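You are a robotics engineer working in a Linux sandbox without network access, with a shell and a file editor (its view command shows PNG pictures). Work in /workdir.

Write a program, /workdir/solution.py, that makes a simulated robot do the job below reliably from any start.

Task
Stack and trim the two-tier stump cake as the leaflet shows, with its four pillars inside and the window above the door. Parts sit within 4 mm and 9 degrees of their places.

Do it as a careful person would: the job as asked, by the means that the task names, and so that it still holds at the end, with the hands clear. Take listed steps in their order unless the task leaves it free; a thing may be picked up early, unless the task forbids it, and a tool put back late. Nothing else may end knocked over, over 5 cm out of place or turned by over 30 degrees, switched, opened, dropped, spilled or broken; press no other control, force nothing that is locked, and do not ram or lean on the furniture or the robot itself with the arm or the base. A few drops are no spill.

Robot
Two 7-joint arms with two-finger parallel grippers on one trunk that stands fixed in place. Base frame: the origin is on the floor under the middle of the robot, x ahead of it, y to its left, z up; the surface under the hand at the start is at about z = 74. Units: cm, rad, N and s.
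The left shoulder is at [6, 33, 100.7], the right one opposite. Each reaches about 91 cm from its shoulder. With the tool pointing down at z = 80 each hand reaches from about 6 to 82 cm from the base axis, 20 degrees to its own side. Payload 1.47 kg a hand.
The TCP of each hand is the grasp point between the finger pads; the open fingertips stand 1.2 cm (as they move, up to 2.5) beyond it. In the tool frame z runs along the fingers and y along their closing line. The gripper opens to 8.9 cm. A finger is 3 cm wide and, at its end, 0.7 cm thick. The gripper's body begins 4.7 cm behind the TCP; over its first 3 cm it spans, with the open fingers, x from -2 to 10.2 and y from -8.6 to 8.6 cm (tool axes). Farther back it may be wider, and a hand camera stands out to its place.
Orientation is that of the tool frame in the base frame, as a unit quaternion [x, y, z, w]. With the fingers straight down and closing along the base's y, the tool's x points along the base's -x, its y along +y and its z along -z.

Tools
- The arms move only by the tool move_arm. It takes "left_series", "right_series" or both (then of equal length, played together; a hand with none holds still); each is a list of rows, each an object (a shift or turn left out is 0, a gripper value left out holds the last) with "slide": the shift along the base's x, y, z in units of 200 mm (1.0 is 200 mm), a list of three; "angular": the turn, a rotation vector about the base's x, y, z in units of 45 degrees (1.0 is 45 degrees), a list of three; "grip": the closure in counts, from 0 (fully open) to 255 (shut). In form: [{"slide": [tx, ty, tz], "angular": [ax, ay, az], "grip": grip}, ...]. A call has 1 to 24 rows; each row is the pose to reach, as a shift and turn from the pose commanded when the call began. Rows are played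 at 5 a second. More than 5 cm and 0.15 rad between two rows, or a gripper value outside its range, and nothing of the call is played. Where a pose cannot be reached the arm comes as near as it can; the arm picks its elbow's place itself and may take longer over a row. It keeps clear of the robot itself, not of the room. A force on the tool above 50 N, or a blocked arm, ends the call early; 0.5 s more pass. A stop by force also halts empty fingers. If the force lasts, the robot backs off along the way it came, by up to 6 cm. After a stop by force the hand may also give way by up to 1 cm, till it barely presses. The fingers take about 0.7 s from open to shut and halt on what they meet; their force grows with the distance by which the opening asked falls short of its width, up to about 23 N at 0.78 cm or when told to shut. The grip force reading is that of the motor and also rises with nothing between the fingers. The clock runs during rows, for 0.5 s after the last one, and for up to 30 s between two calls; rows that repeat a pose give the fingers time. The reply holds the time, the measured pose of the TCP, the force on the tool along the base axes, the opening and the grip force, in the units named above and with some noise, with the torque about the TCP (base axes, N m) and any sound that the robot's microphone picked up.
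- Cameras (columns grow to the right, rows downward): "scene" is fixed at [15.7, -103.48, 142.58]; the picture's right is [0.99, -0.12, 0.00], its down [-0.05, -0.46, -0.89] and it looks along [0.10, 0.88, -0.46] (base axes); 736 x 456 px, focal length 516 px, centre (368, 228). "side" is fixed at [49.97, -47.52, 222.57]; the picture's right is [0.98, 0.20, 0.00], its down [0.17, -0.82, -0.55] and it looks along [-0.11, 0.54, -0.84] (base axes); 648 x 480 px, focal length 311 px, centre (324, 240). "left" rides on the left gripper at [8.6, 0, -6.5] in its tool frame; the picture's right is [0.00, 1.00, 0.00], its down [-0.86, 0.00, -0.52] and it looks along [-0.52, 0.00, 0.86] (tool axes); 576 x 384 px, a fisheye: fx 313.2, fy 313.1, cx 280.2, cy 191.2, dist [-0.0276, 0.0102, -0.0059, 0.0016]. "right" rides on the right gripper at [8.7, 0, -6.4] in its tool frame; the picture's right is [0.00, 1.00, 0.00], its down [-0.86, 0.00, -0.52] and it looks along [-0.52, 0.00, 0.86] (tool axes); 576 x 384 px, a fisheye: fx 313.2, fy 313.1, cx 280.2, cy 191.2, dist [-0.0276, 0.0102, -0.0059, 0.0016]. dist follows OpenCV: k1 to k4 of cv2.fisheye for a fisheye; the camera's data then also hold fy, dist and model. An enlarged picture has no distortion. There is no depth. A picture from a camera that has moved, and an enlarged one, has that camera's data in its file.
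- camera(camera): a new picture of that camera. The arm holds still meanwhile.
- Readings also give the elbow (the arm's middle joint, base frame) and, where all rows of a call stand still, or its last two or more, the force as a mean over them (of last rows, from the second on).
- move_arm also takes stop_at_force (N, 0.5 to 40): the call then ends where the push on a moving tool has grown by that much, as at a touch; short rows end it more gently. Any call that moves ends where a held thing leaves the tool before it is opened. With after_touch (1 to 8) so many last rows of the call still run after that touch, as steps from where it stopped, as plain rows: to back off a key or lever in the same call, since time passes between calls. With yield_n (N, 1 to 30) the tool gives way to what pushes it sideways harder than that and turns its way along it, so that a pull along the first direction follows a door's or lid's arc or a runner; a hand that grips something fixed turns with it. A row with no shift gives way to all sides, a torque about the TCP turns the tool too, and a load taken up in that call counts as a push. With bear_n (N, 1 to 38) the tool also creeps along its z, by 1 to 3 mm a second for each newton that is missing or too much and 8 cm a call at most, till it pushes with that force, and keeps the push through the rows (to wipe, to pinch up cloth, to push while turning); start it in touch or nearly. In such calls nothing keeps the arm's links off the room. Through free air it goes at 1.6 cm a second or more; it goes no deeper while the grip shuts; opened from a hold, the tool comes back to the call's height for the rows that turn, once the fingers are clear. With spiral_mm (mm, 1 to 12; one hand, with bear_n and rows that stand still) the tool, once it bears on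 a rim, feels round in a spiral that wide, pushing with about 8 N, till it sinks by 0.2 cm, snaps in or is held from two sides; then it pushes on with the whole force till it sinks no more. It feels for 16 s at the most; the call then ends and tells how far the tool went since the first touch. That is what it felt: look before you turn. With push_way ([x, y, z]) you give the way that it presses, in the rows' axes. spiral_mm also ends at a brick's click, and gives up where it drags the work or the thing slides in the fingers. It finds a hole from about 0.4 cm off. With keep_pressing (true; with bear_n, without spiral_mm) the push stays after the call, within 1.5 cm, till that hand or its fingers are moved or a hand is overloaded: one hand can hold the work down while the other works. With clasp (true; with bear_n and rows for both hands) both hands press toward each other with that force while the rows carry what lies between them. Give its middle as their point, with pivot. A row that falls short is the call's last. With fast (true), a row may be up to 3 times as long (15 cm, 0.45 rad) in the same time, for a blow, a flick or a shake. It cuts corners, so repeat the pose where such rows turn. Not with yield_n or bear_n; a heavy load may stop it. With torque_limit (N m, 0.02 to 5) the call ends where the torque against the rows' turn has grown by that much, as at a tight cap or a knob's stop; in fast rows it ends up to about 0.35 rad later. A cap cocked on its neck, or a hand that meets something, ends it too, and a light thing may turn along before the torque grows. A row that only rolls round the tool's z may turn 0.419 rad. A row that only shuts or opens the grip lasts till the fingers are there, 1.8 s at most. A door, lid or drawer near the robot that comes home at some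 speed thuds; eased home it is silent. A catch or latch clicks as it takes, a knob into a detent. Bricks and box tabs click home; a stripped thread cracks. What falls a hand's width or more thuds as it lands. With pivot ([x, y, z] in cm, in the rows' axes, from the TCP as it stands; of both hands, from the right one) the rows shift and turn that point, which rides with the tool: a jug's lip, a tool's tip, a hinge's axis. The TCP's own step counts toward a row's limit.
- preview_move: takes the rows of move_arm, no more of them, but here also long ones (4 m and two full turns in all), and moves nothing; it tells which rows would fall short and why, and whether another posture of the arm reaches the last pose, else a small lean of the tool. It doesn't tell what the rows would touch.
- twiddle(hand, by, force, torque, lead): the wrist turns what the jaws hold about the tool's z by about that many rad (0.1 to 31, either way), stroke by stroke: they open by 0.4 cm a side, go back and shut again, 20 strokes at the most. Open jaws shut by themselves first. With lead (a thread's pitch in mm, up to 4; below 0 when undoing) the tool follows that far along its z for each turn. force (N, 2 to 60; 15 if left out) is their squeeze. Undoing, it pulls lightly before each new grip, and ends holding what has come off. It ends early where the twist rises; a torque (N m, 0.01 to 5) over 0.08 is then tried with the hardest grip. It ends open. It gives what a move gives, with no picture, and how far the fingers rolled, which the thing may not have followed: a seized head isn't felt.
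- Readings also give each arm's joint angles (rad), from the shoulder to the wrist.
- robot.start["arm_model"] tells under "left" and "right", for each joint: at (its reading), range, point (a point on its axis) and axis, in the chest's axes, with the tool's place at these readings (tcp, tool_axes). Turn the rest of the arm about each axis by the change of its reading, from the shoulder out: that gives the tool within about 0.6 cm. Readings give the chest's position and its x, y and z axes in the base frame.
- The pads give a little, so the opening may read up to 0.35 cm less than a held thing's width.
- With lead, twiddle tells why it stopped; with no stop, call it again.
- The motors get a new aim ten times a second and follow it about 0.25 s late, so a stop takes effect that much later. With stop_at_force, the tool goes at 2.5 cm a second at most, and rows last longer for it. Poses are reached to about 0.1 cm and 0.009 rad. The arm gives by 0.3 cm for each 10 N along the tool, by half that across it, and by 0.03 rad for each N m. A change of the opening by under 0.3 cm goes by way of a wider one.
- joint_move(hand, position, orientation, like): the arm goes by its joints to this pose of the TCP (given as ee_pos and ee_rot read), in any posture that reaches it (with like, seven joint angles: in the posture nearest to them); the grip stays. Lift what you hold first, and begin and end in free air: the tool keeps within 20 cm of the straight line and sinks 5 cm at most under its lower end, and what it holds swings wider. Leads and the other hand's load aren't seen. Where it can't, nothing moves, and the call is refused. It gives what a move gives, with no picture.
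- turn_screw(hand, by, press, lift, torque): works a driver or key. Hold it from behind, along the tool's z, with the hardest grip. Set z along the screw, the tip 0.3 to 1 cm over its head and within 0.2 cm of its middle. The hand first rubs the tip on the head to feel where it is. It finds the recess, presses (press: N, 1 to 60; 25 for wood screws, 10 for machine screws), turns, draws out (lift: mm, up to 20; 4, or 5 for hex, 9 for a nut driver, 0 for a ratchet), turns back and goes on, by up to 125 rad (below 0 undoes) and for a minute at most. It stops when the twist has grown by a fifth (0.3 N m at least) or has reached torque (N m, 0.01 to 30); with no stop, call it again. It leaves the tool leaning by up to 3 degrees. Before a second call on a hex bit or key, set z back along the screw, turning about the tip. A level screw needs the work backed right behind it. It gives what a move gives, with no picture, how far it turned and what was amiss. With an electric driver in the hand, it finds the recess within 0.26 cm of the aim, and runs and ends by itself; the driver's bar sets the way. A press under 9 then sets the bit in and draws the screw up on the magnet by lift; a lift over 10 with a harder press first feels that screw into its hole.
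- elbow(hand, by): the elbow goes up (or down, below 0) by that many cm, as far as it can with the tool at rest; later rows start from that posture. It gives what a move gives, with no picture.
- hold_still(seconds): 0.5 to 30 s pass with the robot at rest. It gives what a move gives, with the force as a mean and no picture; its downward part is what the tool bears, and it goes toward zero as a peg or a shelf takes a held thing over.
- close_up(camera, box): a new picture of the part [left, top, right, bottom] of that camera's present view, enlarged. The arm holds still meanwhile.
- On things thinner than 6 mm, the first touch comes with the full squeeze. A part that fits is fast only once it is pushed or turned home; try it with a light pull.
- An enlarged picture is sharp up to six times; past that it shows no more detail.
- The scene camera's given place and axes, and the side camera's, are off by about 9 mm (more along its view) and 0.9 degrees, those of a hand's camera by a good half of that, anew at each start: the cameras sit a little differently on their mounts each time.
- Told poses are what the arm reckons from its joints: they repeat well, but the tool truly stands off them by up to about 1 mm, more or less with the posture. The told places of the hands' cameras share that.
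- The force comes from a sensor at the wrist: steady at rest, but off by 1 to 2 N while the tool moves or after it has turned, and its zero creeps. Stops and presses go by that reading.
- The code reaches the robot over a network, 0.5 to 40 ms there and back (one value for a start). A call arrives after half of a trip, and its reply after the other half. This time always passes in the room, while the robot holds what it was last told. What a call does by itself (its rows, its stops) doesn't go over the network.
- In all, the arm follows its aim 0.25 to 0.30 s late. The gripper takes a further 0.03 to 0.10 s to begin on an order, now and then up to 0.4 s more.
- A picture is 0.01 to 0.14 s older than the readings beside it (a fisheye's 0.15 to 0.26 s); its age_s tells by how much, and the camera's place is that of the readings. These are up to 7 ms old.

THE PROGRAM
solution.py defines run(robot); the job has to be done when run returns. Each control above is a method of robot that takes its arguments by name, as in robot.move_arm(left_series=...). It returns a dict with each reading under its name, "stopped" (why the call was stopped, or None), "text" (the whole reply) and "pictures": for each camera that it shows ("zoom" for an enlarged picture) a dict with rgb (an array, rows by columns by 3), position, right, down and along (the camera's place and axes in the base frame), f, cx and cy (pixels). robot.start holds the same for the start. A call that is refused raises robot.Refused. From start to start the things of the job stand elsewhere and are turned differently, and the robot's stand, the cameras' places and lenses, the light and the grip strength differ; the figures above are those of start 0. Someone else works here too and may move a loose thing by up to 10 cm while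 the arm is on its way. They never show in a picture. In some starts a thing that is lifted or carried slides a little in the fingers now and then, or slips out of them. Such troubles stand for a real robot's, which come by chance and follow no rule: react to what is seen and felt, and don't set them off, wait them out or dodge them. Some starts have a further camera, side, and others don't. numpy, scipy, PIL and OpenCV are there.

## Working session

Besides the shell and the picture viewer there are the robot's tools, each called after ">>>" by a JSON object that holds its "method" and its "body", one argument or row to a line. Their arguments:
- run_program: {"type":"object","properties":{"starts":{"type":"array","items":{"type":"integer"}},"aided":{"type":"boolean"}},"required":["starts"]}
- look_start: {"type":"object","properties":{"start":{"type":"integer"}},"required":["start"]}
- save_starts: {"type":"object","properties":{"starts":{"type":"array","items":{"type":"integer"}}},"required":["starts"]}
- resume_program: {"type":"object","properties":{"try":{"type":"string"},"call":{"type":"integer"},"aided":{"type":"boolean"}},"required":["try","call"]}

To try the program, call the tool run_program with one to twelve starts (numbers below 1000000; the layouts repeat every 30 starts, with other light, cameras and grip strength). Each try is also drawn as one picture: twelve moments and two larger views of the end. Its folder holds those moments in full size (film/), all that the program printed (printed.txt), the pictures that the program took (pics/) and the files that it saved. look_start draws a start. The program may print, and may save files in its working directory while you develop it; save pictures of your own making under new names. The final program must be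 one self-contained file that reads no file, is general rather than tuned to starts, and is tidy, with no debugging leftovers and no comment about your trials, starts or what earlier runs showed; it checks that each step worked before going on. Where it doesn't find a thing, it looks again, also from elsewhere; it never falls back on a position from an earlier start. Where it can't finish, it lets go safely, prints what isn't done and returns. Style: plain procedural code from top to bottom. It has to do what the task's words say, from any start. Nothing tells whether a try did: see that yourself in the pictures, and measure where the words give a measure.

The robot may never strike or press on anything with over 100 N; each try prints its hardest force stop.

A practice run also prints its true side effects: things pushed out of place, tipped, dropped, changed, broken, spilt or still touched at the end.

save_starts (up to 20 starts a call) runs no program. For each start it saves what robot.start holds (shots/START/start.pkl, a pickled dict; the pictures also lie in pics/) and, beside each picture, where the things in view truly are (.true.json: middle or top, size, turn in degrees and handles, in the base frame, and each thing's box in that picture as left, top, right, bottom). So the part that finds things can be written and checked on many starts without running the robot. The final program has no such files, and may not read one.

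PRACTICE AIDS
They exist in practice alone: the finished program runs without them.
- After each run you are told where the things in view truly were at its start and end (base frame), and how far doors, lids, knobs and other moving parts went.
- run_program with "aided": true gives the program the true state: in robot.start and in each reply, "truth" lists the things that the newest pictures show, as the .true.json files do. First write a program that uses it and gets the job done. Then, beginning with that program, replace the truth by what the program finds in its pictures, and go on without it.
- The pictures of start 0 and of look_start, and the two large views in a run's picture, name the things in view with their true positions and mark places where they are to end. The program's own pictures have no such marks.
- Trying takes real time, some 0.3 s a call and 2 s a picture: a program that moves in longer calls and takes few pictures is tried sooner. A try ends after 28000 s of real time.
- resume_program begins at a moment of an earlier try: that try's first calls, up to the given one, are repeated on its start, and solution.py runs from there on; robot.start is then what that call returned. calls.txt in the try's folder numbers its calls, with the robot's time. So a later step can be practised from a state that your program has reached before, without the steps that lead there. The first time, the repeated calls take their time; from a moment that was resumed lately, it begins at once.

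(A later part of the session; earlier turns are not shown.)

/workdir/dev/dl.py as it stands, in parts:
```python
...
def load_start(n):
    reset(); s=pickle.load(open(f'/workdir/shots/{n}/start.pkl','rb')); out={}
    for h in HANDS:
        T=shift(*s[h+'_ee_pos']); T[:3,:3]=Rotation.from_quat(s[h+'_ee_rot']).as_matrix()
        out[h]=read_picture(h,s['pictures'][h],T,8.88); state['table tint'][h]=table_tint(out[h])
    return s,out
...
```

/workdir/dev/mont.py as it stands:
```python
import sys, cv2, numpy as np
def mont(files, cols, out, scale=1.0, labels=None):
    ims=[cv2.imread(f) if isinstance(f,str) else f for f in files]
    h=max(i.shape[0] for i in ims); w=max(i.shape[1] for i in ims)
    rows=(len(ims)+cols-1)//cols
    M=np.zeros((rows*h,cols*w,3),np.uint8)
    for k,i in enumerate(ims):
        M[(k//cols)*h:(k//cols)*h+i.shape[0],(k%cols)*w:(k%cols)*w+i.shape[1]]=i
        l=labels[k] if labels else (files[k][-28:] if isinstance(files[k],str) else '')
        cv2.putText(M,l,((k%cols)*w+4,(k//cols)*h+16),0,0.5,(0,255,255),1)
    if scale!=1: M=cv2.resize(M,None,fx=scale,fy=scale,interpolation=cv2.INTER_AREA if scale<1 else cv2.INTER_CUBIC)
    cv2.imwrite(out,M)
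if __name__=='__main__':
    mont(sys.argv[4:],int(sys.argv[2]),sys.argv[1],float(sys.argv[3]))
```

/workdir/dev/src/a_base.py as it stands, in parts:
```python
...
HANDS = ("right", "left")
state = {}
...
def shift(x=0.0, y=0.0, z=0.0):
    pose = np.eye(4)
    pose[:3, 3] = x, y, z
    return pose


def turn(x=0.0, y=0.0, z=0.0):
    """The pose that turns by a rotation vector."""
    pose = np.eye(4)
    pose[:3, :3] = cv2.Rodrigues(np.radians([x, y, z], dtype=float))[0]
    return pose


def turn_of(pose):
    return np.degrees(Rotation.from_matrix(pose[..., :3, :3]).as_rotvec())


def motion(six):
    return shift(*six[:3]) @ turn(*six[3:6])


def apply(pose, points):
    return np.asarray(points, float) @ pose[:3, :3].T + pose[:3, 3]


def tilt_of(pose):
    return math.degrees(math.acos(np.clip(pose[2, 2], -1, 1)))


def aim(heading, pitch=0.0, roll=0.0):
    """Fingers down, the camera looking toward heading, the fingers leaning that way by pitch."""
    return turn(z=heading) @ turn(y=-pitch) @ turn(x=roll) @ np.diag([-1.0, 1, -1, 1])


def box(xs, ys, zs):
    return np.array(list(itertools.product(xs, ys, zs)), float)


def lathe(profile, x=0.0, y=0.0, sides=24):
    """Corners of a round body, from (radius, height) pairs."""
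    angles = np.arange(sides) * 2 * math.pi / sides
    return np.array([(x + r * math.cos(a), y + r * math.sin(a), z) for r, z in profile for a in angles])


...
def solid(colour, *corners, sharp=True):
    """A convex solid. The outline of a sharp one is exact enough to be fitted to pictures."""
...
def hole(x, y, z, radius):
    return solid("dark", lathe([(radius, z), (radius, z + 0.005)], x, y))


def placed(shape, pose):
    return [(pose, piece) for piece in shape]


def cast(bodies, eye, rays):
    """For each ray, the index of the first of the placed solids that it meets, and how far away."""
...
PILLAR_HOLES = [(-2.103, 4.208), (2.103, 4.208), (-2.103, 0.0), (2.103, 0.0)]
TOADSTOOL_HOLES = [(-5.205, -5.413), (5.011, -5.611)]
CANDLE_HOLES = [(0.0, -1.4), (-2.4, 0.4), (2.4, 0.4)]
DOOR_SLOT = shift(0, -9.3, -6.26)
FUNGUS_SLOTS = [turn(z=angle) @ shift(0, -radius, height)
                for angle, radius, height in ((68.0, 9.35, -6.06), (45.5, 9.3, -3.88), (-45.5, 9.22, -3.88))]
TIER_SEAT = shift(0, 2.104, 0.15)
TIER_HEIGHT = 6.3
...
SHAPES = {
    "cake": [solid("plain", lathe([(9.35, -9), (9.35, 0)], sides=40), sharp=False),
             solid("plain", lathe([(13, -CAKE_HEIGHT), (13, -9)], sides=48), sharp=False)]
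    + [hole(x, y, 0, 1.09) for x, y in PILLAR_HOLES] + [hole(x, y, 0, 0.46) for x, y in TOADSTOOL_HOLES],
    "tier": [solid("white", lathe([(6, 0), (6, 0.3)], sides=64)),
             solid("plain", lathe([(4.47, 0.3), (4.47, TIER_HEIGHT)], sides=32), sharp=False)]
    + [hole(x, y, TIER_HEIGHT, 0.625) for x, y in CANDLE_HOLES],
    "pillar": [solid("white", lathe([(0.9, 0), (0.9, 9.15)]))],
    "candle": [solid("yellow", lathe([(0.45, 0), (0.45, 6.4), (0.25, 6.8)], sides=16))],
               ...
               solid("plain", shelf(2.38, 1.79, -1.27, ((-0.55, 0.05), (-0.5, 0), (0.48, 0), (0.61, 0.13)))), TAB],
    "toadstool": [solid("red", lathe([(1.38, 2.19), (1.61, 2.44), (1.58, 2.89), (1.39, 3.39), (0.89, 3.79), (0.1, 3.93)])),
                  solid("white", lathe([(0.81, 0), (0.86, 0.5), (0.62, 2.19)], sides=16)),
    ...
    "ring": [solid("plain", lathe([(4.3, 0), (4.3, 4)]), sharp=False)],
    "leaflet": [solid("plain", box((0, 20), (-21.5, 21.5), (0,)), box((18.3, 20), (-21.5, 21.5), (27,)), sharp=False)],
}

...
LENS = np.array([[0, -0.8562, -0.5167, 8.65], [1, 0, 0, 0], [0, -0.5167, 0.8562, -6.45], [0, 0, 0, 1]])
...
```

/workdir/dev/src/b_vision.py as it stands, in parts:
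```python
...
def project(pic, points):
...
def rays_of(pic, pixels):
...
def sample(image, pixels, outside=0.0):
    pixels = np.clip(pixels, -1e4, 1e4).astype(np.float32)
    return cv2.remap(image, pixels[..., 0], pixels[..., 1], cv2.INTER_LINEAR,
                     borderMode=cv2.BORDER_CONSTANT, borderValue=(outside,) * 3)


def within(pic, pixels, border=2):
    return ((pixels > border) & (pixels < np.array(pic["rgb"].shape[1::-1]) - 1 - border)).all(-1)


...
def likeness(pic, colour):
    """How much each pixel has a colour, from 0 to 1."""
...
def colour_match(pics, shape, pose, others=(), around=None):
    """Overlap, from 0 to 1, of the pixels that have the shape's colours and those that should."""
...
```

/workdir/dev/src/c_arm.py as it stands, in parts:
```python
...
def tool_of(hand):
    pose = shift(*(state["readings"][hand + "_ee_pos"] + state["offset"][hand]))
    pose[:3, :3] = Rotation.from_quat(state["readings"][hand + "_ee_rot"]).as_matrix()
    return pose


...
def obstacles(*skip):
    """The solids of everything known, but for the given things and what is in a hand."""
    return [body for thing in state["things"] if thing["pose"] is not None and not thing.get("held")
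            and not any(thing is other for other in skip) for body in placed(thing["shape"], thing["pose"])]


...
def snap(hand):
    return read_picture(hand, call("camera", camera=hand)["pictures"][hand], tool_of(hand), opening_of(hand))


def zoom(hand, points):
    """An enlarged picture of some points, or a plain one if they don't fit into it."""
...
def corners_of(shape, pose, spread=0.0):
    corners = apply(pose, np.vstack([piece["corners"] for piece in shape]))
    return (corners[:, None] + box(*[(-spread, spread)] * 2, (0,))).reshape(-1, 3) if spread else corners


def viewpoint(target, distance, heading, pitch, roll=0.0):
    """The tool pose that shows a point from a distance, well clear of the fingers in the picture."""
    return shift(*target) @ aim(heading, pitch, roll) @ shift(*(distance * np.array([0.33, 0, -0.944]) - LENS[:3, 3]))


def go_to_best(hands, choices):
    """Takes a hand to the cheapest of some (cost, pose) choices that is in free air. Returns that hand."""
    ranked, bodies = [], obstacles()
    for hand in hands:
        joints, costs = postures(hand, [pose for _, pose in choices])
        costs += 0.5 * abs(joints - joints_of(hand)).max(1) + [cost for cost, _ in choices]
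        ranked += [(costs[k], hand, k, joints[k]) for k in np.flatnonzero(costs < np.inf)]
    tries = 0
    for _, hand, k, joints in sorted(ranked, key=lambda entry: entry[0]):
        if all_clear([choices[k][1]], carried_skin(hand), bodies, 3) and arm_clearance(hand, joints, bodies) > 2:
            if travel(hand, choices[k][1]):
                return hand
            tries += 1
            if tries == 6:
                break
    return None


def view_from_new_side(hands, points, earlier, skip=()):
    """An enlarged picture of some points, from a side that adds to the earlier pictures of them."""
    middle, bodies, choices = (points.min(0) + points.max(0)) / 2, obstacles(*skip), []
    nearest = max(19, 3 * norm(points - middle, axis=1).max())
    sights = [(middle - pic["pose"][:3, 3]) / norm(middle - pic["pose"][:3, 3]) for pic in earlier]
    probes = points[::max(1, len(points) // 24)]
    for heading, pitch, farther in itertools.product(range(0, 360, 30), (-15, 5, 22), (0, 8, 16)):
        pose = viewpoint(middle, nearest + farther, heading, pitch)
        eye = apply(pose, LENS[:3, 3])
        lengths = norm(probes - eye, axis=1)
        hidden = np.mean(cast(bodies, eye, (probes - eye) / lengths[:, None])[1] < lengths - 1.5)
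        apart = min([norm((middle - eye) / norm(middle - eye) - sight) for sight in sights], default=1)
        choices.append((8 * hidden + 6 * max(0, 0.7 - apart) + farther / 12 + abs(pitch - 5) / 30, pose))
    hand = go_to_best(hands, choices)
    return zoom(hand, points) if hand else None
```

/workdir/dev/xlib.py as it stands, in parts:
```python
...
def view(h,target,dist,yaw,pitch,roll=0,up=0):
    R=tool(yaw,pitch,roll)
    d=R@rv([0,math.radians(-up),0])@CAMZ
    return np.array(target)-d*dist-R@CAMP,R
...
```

```bash
cd /workdir/dev/src && python3 - <<'EOF'
s=open('c_arm.py').read()
a=s.index('def viewpoint('); b=s.index('def go_to_best(')
s=s[:a]+'''def viewpoint(target, distance, heading, pitch, roll=0.0, off=19.0):
    """The tool pose that shows a point from a distance, off degrees from the way the fingers point."""
    sight = np.array([-math.sin(math.radians(off)), 0, math.cos(math.radians(off))])
    return shift(*target) @ aim(heading, pitch, roll) @ shift(*(-distance * sight - LENS[:3, 3]))


'''+s[b:]
a=s.index('def view_from_new_side(')
s=s[:a]+'''def view(hands, points, earlier=(), skip=(), like=None):
    """An enlarged picture of some points, from a free side that adds to the earlier pictures of them.

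    With like, a hand that is turned as in that pose is preferred.
    """
    middle, bodies, choices = (points.min(0) + points.max(0)) / 2, obstacles(*skip), []
    nearest = max(19, 3 * norm(points - middle, axis=1).max())
    sights = [(middle - pic["pose"][:3, 3]) / norm(middle - pic["pose"][:3, 3]) for pic in earlier]
    probes = points[::max(1, len(points) // 24)]
    loads = [thing for thing in state["things"] if thing.get("held")]
    for heading, pitch, farther in itertools.product(range(0, 360, 30), (-15, 5, 22), (0, 8, 16)):
        pose = viewpoint(middle, nearest + farther, heading, pitch, off=11 if loads else 19)
        eye = apply(pose, LENS[:3, 3])
        lengths = norm(probes - eye, axis=1)
        load = [body for thing in loads for body in placed(thing["shape"], pose @ thing["held"][1])]
        hidden = np.mean(cast(bodies + load, eye, (probes - eye) / lengths[:, None])[1] < lengths - 1.5)
        apart = min([norm((middle - eye) / norm(middle - eye) - sight) for sight in sights], default=1)
        turned = 0 if like is None else norm(turn_of(pose @ inv(like))) / 25
        choices.append((8 * hidden + 6 * max(0, 0.7 - apart) + farther / 12 + abs(pitch - 5) / 30 + turned, pose))
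    hand = go_to_best(hands, choices)
    return zoom(hand, points) if hand else None
'''
open('c_arm.py','w').write(s)
s=open('a_base.py').read()
s=s.replace('''    "leaflet": [solid("plain", box((0, 20), (-21.5, 21.5), (0,)), box((18.3, 20), (-21.5, 21.5), (27,)), sharp=False)],
''','''    "room": [solid("table", box((-60, 20), (-150, 150), (-5, 0))),
             solid("wall", box((19.5, 25), (-150, 150), (0, 100))),
             solid("wall", box((0, 20), (-21.5, 21.5), (0,)), box((18.3, 20), (-21.5, 21.5), (27,)))],
''')
s=s.replace('''"pillar": [solid("white", lathe([(0.9, 0), (0.9, 9.15)]))],''','''"pillar": [solid("white", lathe([(0.9, 0), (0.9, 9.15)])), hole(0, 0, 9.15, 0.62), hole(0, 0, -0.005, 0.62)],''')
s=s.replace(''' @ shift(0, -radius, height)
''',''' @ shift(0, -radius, height)
''')
open('a_base.py','w').write(s)
EOF
cat > d_find.py <<'EOF'


# ---------------------------------------------------------------- finding the things

CELL = 0.2
HOLES = {"cake": [(PILLAR_HOLES, 1.09), (TOADSTOOL_HOLES, 0.46)], "tier": [(CANDLE_HOLES, 0.625)]}
# For each loose part: the usual area of its first colour, and the turns in which it can rest.
RESTING = {
    "door": (14.0, [turn(x=angle) for angle in (0, -43, 112)] + [turn(y=angle) for angle in (-90, 90)]),
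    "fungus": (5.5, [turn()]),
    "toadstool": (5.5, [turn(x=73), turn(), turn(x=180)]),
    "candle": (5.5, [turn(x=90)]),
    "pillar": (16.0, [turn(x=90)]),
}


def add_thing(kind, pose=None, shape=None, base=None):
    thing = dict(kind=kind, pose=pose, shape=shape or SHAPES[kind], base=base, held=None, done=False)
    state["things"].append(thing)
    return thing


def things_of(*kinds):
    return [thing for thing in state["things"] if thing["kind"] in kinds]


def move_thing(thing, pose):
    """Gives a thing a new pose and takes along what stands on it."""
    for rider in state["things"]:
        if rider["base"] is thing:
            move_thing(rider, pose @ inv(thing["pose"]) @ rider["pose"])
    thing["pose"] = pose


def grid_of(xs, ys, cell=CELL):
    x, y = np.meshgrid(np.arange(*xs, cell), np.arange(*ys, cell))
    return np.stack([x, y, 0 * x], -1)


def from_above(pic, image, grid, height, bodies=()):
    """A picture's image laid on a level plane, and where that plane is in plain sight."""
    points, eye = grid + (0, 0, height), pic["pose"][:3, 3]
    pixels, sights = project(pic, points), (points[::3, ::3] - eye).reshape(-1, 3)
    lengths = norm(sights, axis=1)
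    free = cast(pic["fingers"] + list(bodies), eye, sights / lengths[:, None])[1] > lengths - 0.5
    free = free.reshape(points[::3, ::3].shape[:2]).repeat(3, 0).repeat(3, 1)[:grid.shape[0], :grid.shape[1]]
    return sample(image, pixels), free & within(pic, pixels)


def mean_of(layers):
    """The mean of (image, in sight) pairs."""
    return sum(image * seen for image, seen in layers) / np.maximum(sum(seen * 1.0 for _, seen in layers), 1)


def colour_map(pics, colour, grid, heights, bodies=()):
    return mean_of([from_above(pic, likeness(pic, colour), grid, z, bodies) for pic in pics for z in heights])


def hole_map(pics, radius, grid, height):
    """How much each place on a plane looks like a dark hole of a radius."""
    disc = cv2.getStructuringElement(cv2.MORPH_ELLIPSE, (2 * round(radius / CELL) + 5,) * 2)
    layers = []
    for pic in pics:
        bright, seen = from_above(pic, np.log(pic["rgb"][..., 0] + 12), grid, height)
        darker = cv2.morphologyEx(bright, cv2.MORPH_BLACKHAT, disc).clip(0, 0.9)
        layers.append((cv2.GaussianBlur(darker, (0, 0), 0.55 * radius / CELL), seen))
    return np.sqrt(mean_of(layers))


def best_match(layers, grid, yaws):
    """The level pose at which the (map, spots, weight) layers have the highest mean, and that mean."""
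    best, pad, (rows, columns) = (-1.0, None), round(10 / CELL), grid.shape[:2]
    padded = [np.pad(image * weight / len(spots), pad).astype(np.float32) for image, spots, weight in layers]
    for yaw in yaws:
        total = np.zeros((rows, columns), np.float32)
        for image, (_, spots, _) in zip(padded, layers):
            for i, j in np.round(np.array(spots) @ turn(z=yaw)[:2, :2].T / CELL + pad).astype(int):
                total += image[j:j + rows, i:i + columns]
        if total.max() > best[0]:
            best = total.max(), shift(*grid.reshape(-1, 3)[total.argmax()]) @ turn(z=yaw)
    return best[1], best[0] / sum(weight for _, _, weight in layers)


def find_tier(kind, pics, grid, heights, yaws=np.arange(0, 360, 2.5)):
    """The large or the small tier by the pattern of its holes, with its top at one of some heights."""
    found = []
    for height in heights:
        layers = [(hole_map(pics, radius, grid, height), spots, len(spots)) for spots, radius in HOLES[kind]]
        if kind == "tier":
            moss = cv2.dilate(colour_map(pics, "moss", grid, [height]), np.ones((3, 3)))
            layers.append((moss, lathe([(3.95, 0)], sides=16)[:, :2], 2))
        pose, score = best_match(layers, grid, yaws)
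        found.append((shift(z=height - (TIER_HEIGHT if kind == "tier" else 0)) @ pose, score))
    return max(found, key=lambda entry: entry[1])


def find_rack(pics, grid, pillars, candles):
    """The rack by the pillars and candles that stand at these places in it."""
    bodies = obstacles(*things_of("rack", "pillar", "candle"))
    layers = [(colour_map(pics, colour, grid, state["table"] + np.array(heights), bodies), spots, weight)
              for colour, heights, spots, weight in (("yellow", (3.5, 5, 6.3), candles, 2), ("white", (4, 6, 8), pillars, 1))
              if len(spots)]
    pose, score = best_match(layers, grid, np.arange(0, 360, 2.0))
    return shift(z=state["table"]) @ pose, score


def find_leaflet(pics, cake):
    """The middle of the leaflet's lower edge: where a wide white sheet begins behind the cake."""
    x, y = cake["pose"][:2, 3]
    grid = grid_of((x + 10, x + 45), (y - 36, y + 36), 0.5)
    layers = [from_above(pic, likeness(pic, "white"), grid, state["table"], obstacles(*things_of("room"))) for pic in pics]
    white, seen = mean_of(layers) > 0.4, np.any([seen for _, seen in layers], axis=0)
    vote = np.where(seen, white - 0.5, 0.0)
    scores = ndimage.correlate1d(ndimage.uniform_filter1d(vote, 84, axis=0), [-1] * 4 + [1] * 5, axis=1)
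    scores += 0.8 * ndimage.correlate1d(ndimage.uniform_filter1d(vote, 5, axis=1, origin=-2),
                                        [-1] * 4 + [0.05] * 84 + [-1] * 4, axis=0)
    return shift(*grid.reshape(-1, 3)[scores.argmax()][:2], state["table"])


def find_boards(pics, grid):
    """The flat marble boards, as low slabs that the fingers should keep off."""
    bodies = obstacles(*things_of("board", "door", "fungus", "toadstool"))
    grey = colour_map(pics, "white", grid, [state["table"] + 0.8], bodies) > 0.45
    grey = cv2.morphologyEx(grey.astype(np.uint8), cv2.MORPH_CLOSE, np.ones((5, 5)))
    grey = cv2.morphologyEx(grey, cv2.MORPH_OPEN, cv2.getStructuringElement(cv2.MORPH_ELLIPSE, (13, 13)))
    boards = []
    for contour in cv2.findContours(grey, cv2.RETR_EXTERNAL, cv2.CHAIN_APPROX_SIMPLE)[0]:
        (i, j), sides, yaw = cv2.minAreaRect(contour)
        a, b = (np.array(sides) + 1) * CELL / 2
        if 4 < min(a, b) < 6.5 and max(a, b) < 14:
            pose = shift(grid[0, 0, 0] + i * CELL, grid[0, 0, 1] + j * CELL, state["table"]) @ turn(z=yaw)
            boards.append((pose, [solid("board", box((-a, a), (-b, b), (0, 0.8)))]))
    return boards


def blobs(pic, kind):
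    """Places of the patches in a picture that have the colour and about the size of a loose part."""
    patches = cv2.morphologyEx((likeness(pic, SHAPES[kind][0]["colour"]) > 0.5).astype(np.uint8),
                               cv2.MORPH_OPEN, np.ones((2, 2) if pic["dist"] is not None else (5, 5)))
    count, _, sizes, middles = cv2.connectedComponentsWithStats(patches)
    if count < 2:
        return []
    eye, rays = pic["pose"][:3, 3], rays_of(pic, middles[1:])
    bodies = obstacles(*[thing for thing in things_of(*RESTING) if not thing["done"] and not thing["base"]])
    first, far = cast(bodies + pic["fingers"], eye, rays)
    found = []
    for ray, index, distance, pixels in zip(rays, first, far, sizes[1:, cv2.CC_STAT_AREA]):
        if 0 <= index < len(bodies) and bodies[index][1]["colour"] in ("table", "board", "plain", "dark"):
            distance -= (2.5 if kind == "door" else 1.2) / max(0.3, -ray[2])
            share = pixels * (distance / pic["f"][0]) ** 2 / RESTING[kind][0]
            if 0.2 < share < 1.9:
                found.append((eye + ray * distance, min(share, 1.0)))
    return found


def sightings(pics, kind):
    """The places where pictures show a loose part that isn't yet done, the likeliest first."""
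    groups = []
    for point, weight in sorted((blob for pic in pics for blob in blobs(pic, kind)), key=lambda blob: -blob[1]):
        group = next((group for group in groups if norm(group[0][0][:2] - point[:2]) < 3), None)
        if group is None:
            groups.append([(point, weight)])
        else:
            group.append((point, weight))
    groups.sort(key=lambda group: -sum(weight ** 2 for _, weight in group))
    return [np.average([point for point, _ in group], 0, [weight for _, weight in group]) for group in groups]


def level_spin(kind, pose):
    """A round part's pose, spun about its own axis so that its y axis is level."""
    if kind in ("door", "fungus", "tier") or tilt_of(pose) < 15:
        return pose
    return pose @ turn(z=math.degrees(math.atan2(pose[2, 1], pose[2, 0])))


def recognise(thing, pics, middle):
    """The pose of a loose part whose coloured piece is at about middle, and how well it fits."""
    shape, others = thing["shape"], obstacles(thing, *things_of("room", "board"))
    around, guesses = middle + box(*[(-4.5, 4.5)] * 2, (-1, 1)), []
    for rest in RESTING[thing["kind"]][1]:
        poses = [shift(*middle) @ turn(z=yaw) @ rest @ shift(*-shape[0]["middle"]) for yaw in range(0, 360, 15)]
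        guesses += [(colour_match(pics, shape, pose, others, around), pose) for pose in poses]
    fits = []
    for _, guess in sorted(guesses, key=lambda guess: -guess[0]):
        if len(fits) < 5 and all(norm(turn_of(guess @ inv(tried))) > 35 for _, _, tried in fits):
            pose, _ = fit(pics, shape, guess, (1, 1, 1, 25, 25, 25), others, reach=1.0)
            pose, support = fit(pics, shape, pose, (1, 1, 1, 25, 25, 25), others, reach=0.4)
            fits.append((support * colour_match(pics, shape, pose, others, around) ** 0.5, pose, guess))
    score, pose, _ = max(fits, key=lambda entry: entry[0])
    return level_spin(thing["kind"], pose), score


def inspect(thing, point):
    """Looks at a place from two or three sides and measures the loose part there. False if none is."""
    pics, normal, push = [], 0.02 * np.eye(3), 0.02 * point
    for _ in range(3):
        pic = view(HANDS, point + lathe([(5.0, 0)], sides=8), pics, skip=[thing])
        near = [place for place, _ in blobs(pic, thing["kind"]) if norm(place[:2] - point[:2]) < 4.5] if pic else []
        if not near:
            return False
        pics.append(pic)
        eye = pic["pose"][:3, 3]
        ray = min(near, key=lambda place: norm(place - point)) - eye
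        across = np.eye(3) - np.outer(ray, ray) / (ray @ ray)
        normal, push = normal + across, push + across @ eye
        point = np.linalg.solve(normal, push)
        if len(pics) > 1:
            pose, score = recognise(thing, pics, point)
            if score > (0.65 if len(pics) == 2 else 0.45):
                thing["pose"] = pose
                return True
    return False


def table_grid():
    wall = things_of("room")[0]["pose"][0, 3] + 19.5
    return grid_of((wall - 62, wall - 1), (-72, 72))


def survey():
    """Plain pictures of the whole table, from both hands."""
    wall, pics = things_of("room")[0]["pose"][0, 3] + 19.5, []
    nudge = np.array([(0, 0), (5, -7), (-4, 7)][state["surveys"] % 3])
    state["surveys"] += 1
    for hand in sorted(HANDS, key=lambda hand: abs(tool_of(hand)[1, 3])):
        side = 1 if hand == "left" else -1
        for back, across in ((42, 14), (20, 34), (42, 46)):
            target = np.r_[np.array([wall - back, across * side]) + nudge, state["table"]]
            choices = [(abs(math.sin(math.radians(heading))) * 4 + abs(pitch + 15) / 15 + (distance - 36) / 6,
                        viewpoint(target, distance, heading, pitch))
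                       for heading, pitch, distance in itertools.product(range(0, 360, 20), (-15, 0, 15), (36, 42))]
            if go_to_best([hand], choices):
                pics.append(snap(hand))
    state["survey"] = pics
    return pics


def hole_places(thing):
    return corners_of([piece for piece in thing["shape"] if piece["colour"] == "dark"], thing["pose"], 0.8)


def calibrate(hand, cake):
    """Finds how a hand's camera sits, and the cake, from pictures of its holes taken from many sides."""
    holes = np.array([(x, y, 0) for x, y in PILLAR_HOLES + TOADSTOOL_HOLES])
    ways = np.array(list(itertools.product(range(0, 360, 30), (-32, -10, 14), (-22, 0, 22), (23, 34))), float)
    marks = np.c_[np.cos(np.radians(ways[:, 0])), np.sin(np.radians(ways[:, 0])), ways[:, 1:] / (28, 28, 14)]
    used, seen = [], []
    while len(seen) < 6 and len(used) < 14:
        middle = apply(cake["pose"], (0, -0.7, 0))
        poses = [viewpoint(middle, distance, heading, pitch, roll) for heading, pitch, roll, distance in ways]
        novelty = np.min([norm(marks - marks[k], axis=1) for k in used], axis=0) if used else 0 * ways[:, 0]
        if not go_to_best([hand], list(zip(-4 * novelty, poses))):
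            break
        used.append(int(np.argmin([norm(pose - tool_of(hand)) for pose in poses])))
        pic = zoom(hand, hole_places(cake))
        grid = grid_of(middle[0] + np.array([-12, 12]), middle[1] + np.array([-12, 12]))
        pose, score = find_tier("cake", [pic], grid, [middle[2]])
        pose, support = fit([pic], cake["shape"], pose, (1, 1, 1, 3, 3, 3), reach=0.4)
        if score < 0.5 or support < 0.7 or norm(pose[:2, 3] - cake["pose"][:2, 3]) > 2.5:
            pose, score = find_tier("cake", [snap(hand)], grid_of((25, 85), (-35, 35)), [middle[2]])
            if score > 0.5 and norm(pose[:2, 3] - cake["pose"][:2, 3]) > 2.5:
                cake["pose"], seen = pose, []
            continue
        pixels = project(pic, apply(pose, holes))
        seen.append((pic, pixels, within(pic, pixels, 20) * norm(middle - pic["pose"][:3, 3]) / pic["f"][0]))
    if len(seen) < 4:
        return None

    def errors(x):
        places = apply(cake["pose"] @ shift(*x[6:9]) @ turn(z=x[9]), holes)
        misses = [(project(dict(pic, pose=pic["told"] @ motion(x[:6])), places) - pixels) * scale[:, None] / 0.04
                  for pic, pixels, scale in seen]
        return np.r_[np.ravel(misses), x[:6] / 0.5]

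    best = least_squares(errors, np.zeros(10)).x
    state["mount"][hand] = motion(best[:6])
    return cake["pose"] @ shift(*best[6:9]) @ turn(z=best[9])
EOF
cd .. && cat > t4.py <<'EOF'
from dl import *
def truths(n):
    T={}
    for f in glob.glob(f'/workdir/shots/{n}/pics/*.true.json'):
        for t in json.load(open(f))['things']: T[(t['name'],tuple(t['centre']))]=t
    return list(T.values())
if __name__=='__main__':
  ims=[]
  for n in range(20):
    s,p=load_start(n); state['things']=[]; t0=time.time()
    pose,sc=find_tier('cake',[p['right']],grid_of((30,80),(-30,30)),[84.2])
    tr=[t for t in truths(n) if t['name']=='large stump tier'][0]
    cake=add_thing('cake',pose); L=find_leaflet(list(p.values()),cake)
    print(n,np.round([*state['table tint']['right'][:2],*state['table tint']['left'][:2]],2),(pose[:2,3]-tr['centre'][:2]).round(1),round((turn_of(pose)[2]-tr['yaw']+180)%360-180,1),round(float(sc),2),'leaf',(L[:2,3]-pose[:2,3]).round(1),round(time.time()-t0,2))
    im=np.ascontiguousarray(p['right']['rgb'][...,::-1].astype(np.uint8))
    for u in project(p['right'],apply(L,[(0,y,0) for y in np.linspace(-21,21,15)])): cv2.circle(im,tuple(u.astype(int)),3,(0,0,255),-1)
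    ims.append(im[130:])
  mont(ims,4,'../pics/m1.png',0.7)
EOF
python3 t4.py
```

```text
0 [0.16 0.29 0.15 0.26] [-0.6  0.3] 1.0 0.81 leaf [41. 30.] 0.13
1 [0.13 0.24 0.14 0.23] [-0.3  0.6] -0.5 0.84 leaf [18.5 -4. ] 0.12
2 [0.12 0.23 0.12 0.21] [ 0.3 -0.4] 1.0 0.76 leaf [16. -6.] 0.09
3 [0.2  0.33 0.19 0.3 ] [ 0.5 -0. ] -0.0 0.81 leaf [18.5 -1. ] 0.09
4 [0.13 0.24 0.16 0.26] [-0.4 -0.9] -1.0 0.82 leaf [18.5  8.5] 0.09
5 [0.15 0.22 0.15 0.2 ] [-0.3 -1.1] -0.5 0.83 leaf [36.  35.5] 0.09
6 [0.1  0.22 0.08 0.22] [ 0.7 -0.3] -0.0 0.82 leaf [ 28.5 -36. ] 0.09
7 [0.16 0.2  0.17 0.26] [ 0.4 -0.6] -0.0 0.82 leaf [38.  33.5] 0.09
8 [0.13 0.24 0.16 0.25] [-0.1  0.7] -1.5 0.82 leaf [ 23. -11.] 0.09
9 [0.13 0.24 0.12 0.25] [0.2 0.1] 1.0 0.79 leaf [17.5  1. ] 0.1
10 [0.18 0.25 0.2  0.24] [ 0.4 -0.3] -1.0 0.82 leaf [16.5  2. ] 0.09
11 [0.14 0.25 0.13 0.27] [-0.6 -1. ] 0.5 0.75 leaf [16.  -0.5] 0.09
12 [0.14 0.26 0.15 0.25] [-1.2  0.3] -1.5 0.8 leaf [26.5 -5. ] 0.09
13 [0.15 0.28 0.17 0.29] [-0.   0.1] 0.5 0.83 leaf [36.5 33.5] 0.09
14 [0.13 0.23 0.15 0.27] [-0.7 -0.8] -0.0 0.76 leaf [18.   0.5] 0.09
15 [0.17 0.23 0.18 0.25] [0.2 0.7] 0.0 0.83 leaf [19.   3.5] 0.09
16 [0.11 0.22 0.19 0.3 ] [-0.   0.3] 0.5 0.81 leaf [29.5  0.5] 0.09
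17 [0.17 0.27 0.14 0.26] [-0.2 -0.4] 0.5 0.83 leaf [40. 32.] 0.09
18 [0.18 0.27 0.15 0.25] [-0.3 -0.6] -0.0 0.8 leaf [17.5  0. ] 0.09
19 [0.17 0.25 0.17 0.28] [-0.2 -0.6] -0.5 0.73 leaf [20.5 11.5] 0.09
```

View /workdir/pics/m1.png

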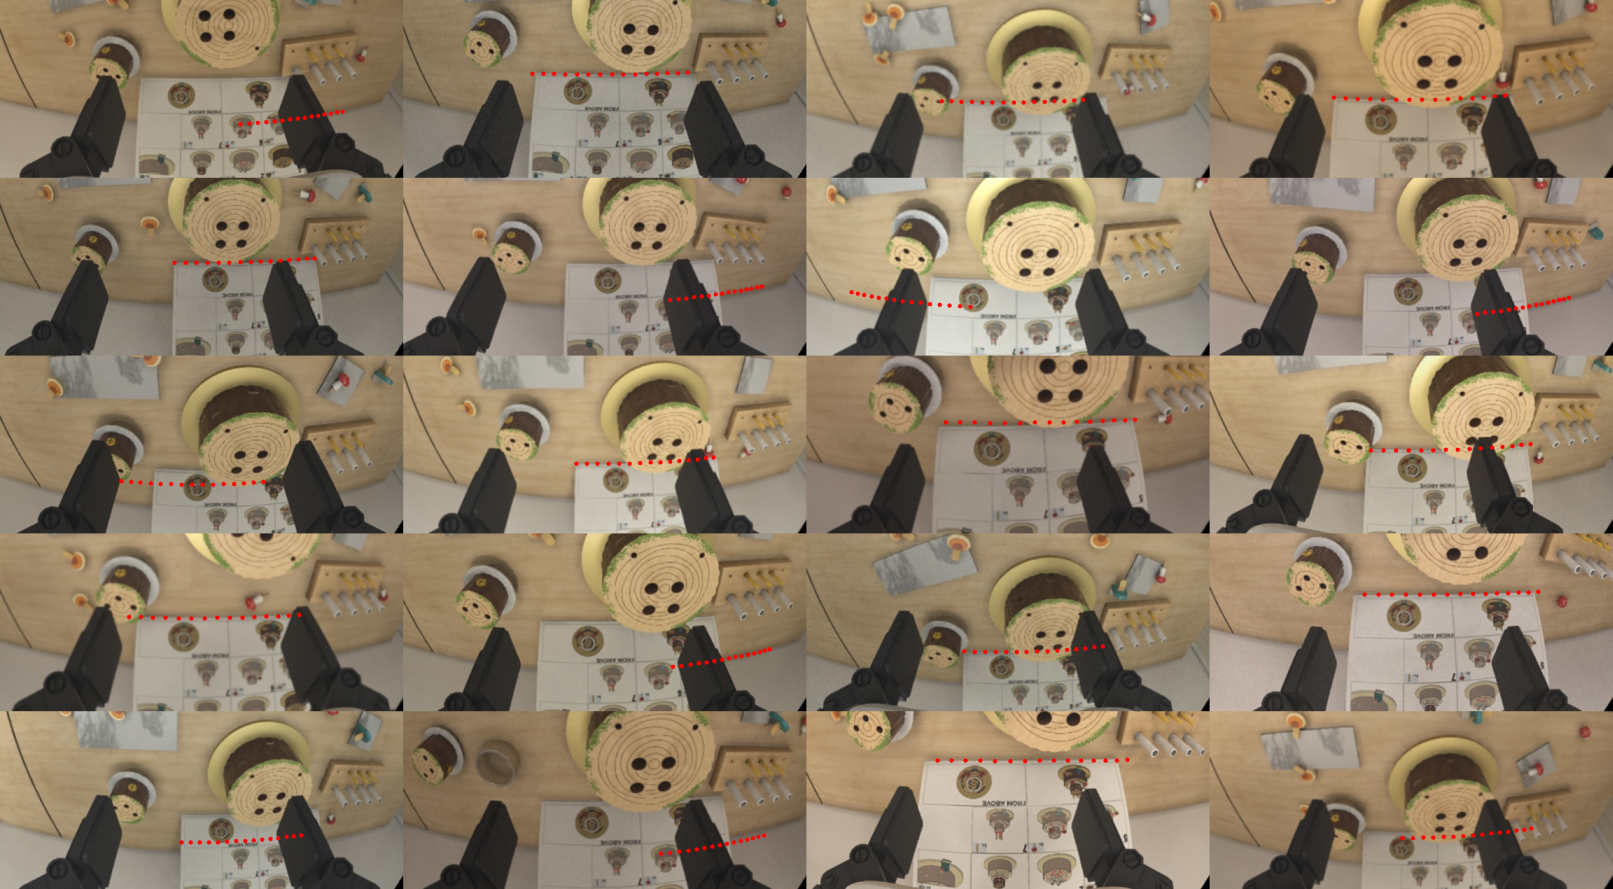

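```bash
cd /workdir/dev && python3 - <<'EOF'
s=open('src/d_find.py').read()
a=s.index('def find_leaflet('); b=s.index('def find_boards(')
s=s[:a]+'''def find_leaflet(pics, cake):
    """The middle of the leaflet's lower edge: where a white sheet, 42 wide, begins behind the cake."""
    x, y = cake["pose"][:2, 3]
    grid = grid_of((x + 5, x + 40), (y - 40, y + 40), 0.5)
    layers = [from_above(pic, likeness(pic, "white"), grid, state["table"], obstacles(*things_of("room"))) for pic in pics]
    vote = np.where(np.any([seen for _, seen in layers], axis=0), np.minimum(mean_of(layers) - 0.25, 0.25), 0.0)
    sheet = np.zeros((97, 17))
    sheet[6:-6, 2:8], sheet[6:-6, 8:] = -1, 0.7
    sheet[:6, 8:] = sheet[-6:, 8:] = -2
    scores = ndimage.correlate(vote, sheet, mode="constant")[50:-50, 14:-14]
    return shift(*grid[50:-50, 14:-14].reshape(-1, 3)[scores.argmax()][:2], state["table"])


'''+s[b:]
open('src/d_find.py','w').write(s)
s=open('t4.py').read()
s=s.replace("    im=np.asc","    im=np.asc").replace("    for u in project","    im[...,0]=np.maximum(im[...,0],(likeness(p['right'],'white')*255).astype(np.uint8))\n    for u in project")
open('t4.py','w').write(s)
EOF
python3 t4.py | cut -c26-
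```

```text
-0.6  0.3] 1.0 0.81 leaf [20.5  1. ] 0.14
-0.3  0.6] -0.5 0.84 leaf [18.5 -5. ] 0.1
 0.3 -0.4] 1.0 0.76 leaf [15.5 -6. ] 0.11
 0.5 -0. ] -0.0 0.81 leaf [18.5 -1. ] 0.11
-0.4 -0.9] -1.0 0.82 leaf [18.5  8. ] 0.11
-0.3 -1.1] -0.5 0.83 leaf [18.5 -9.5] 0.11
 0.7 -0.3] -0.0 0.82 leaf [16.5 -7. ] 0.11
 0.4 -0.6] -0.0 0.82 leaf [16.   0.5] 0.1
-0.1  0.7] -1.5 0.82 leaf [16.  1.] 0.1
0.2 0.1] 1.0 0.79 leaf [17.5  0.5] 0.1
[ 0.4 -0.3] -1.0 0.82 leaf [16.5  1.5] 0.1
[-0.6 -1. ] 0.5 0.75 leaf [15.5 -0.5] 0.1
[-1.2  0.3] -1.5 0.8 leaf [26.5 -2. ] 0.1
[-0.   0.1] 0.5 0.83 leaf [15.5 -5.5] 0.1
[-0.7 -0.8] -0.0 0.76 leaf [18.   0.5] 0.1
[0.2 0.7] 0.0 0.83 leaf [19.   3.5] 0.11
[-0.   0.3] 0.5 0.81 leaf [14.5  1. ] 0.11
[-0.2 -0.4] 0.5 0.83 leaf [17.   2.5] 0.11
[-0.3 -0.6] -0.0 0.8 leaf [17.5 -2.5] 0.11
[-0.2 -0.6] -0.5 0.73 leaf [20.  14.5] 0.11
```

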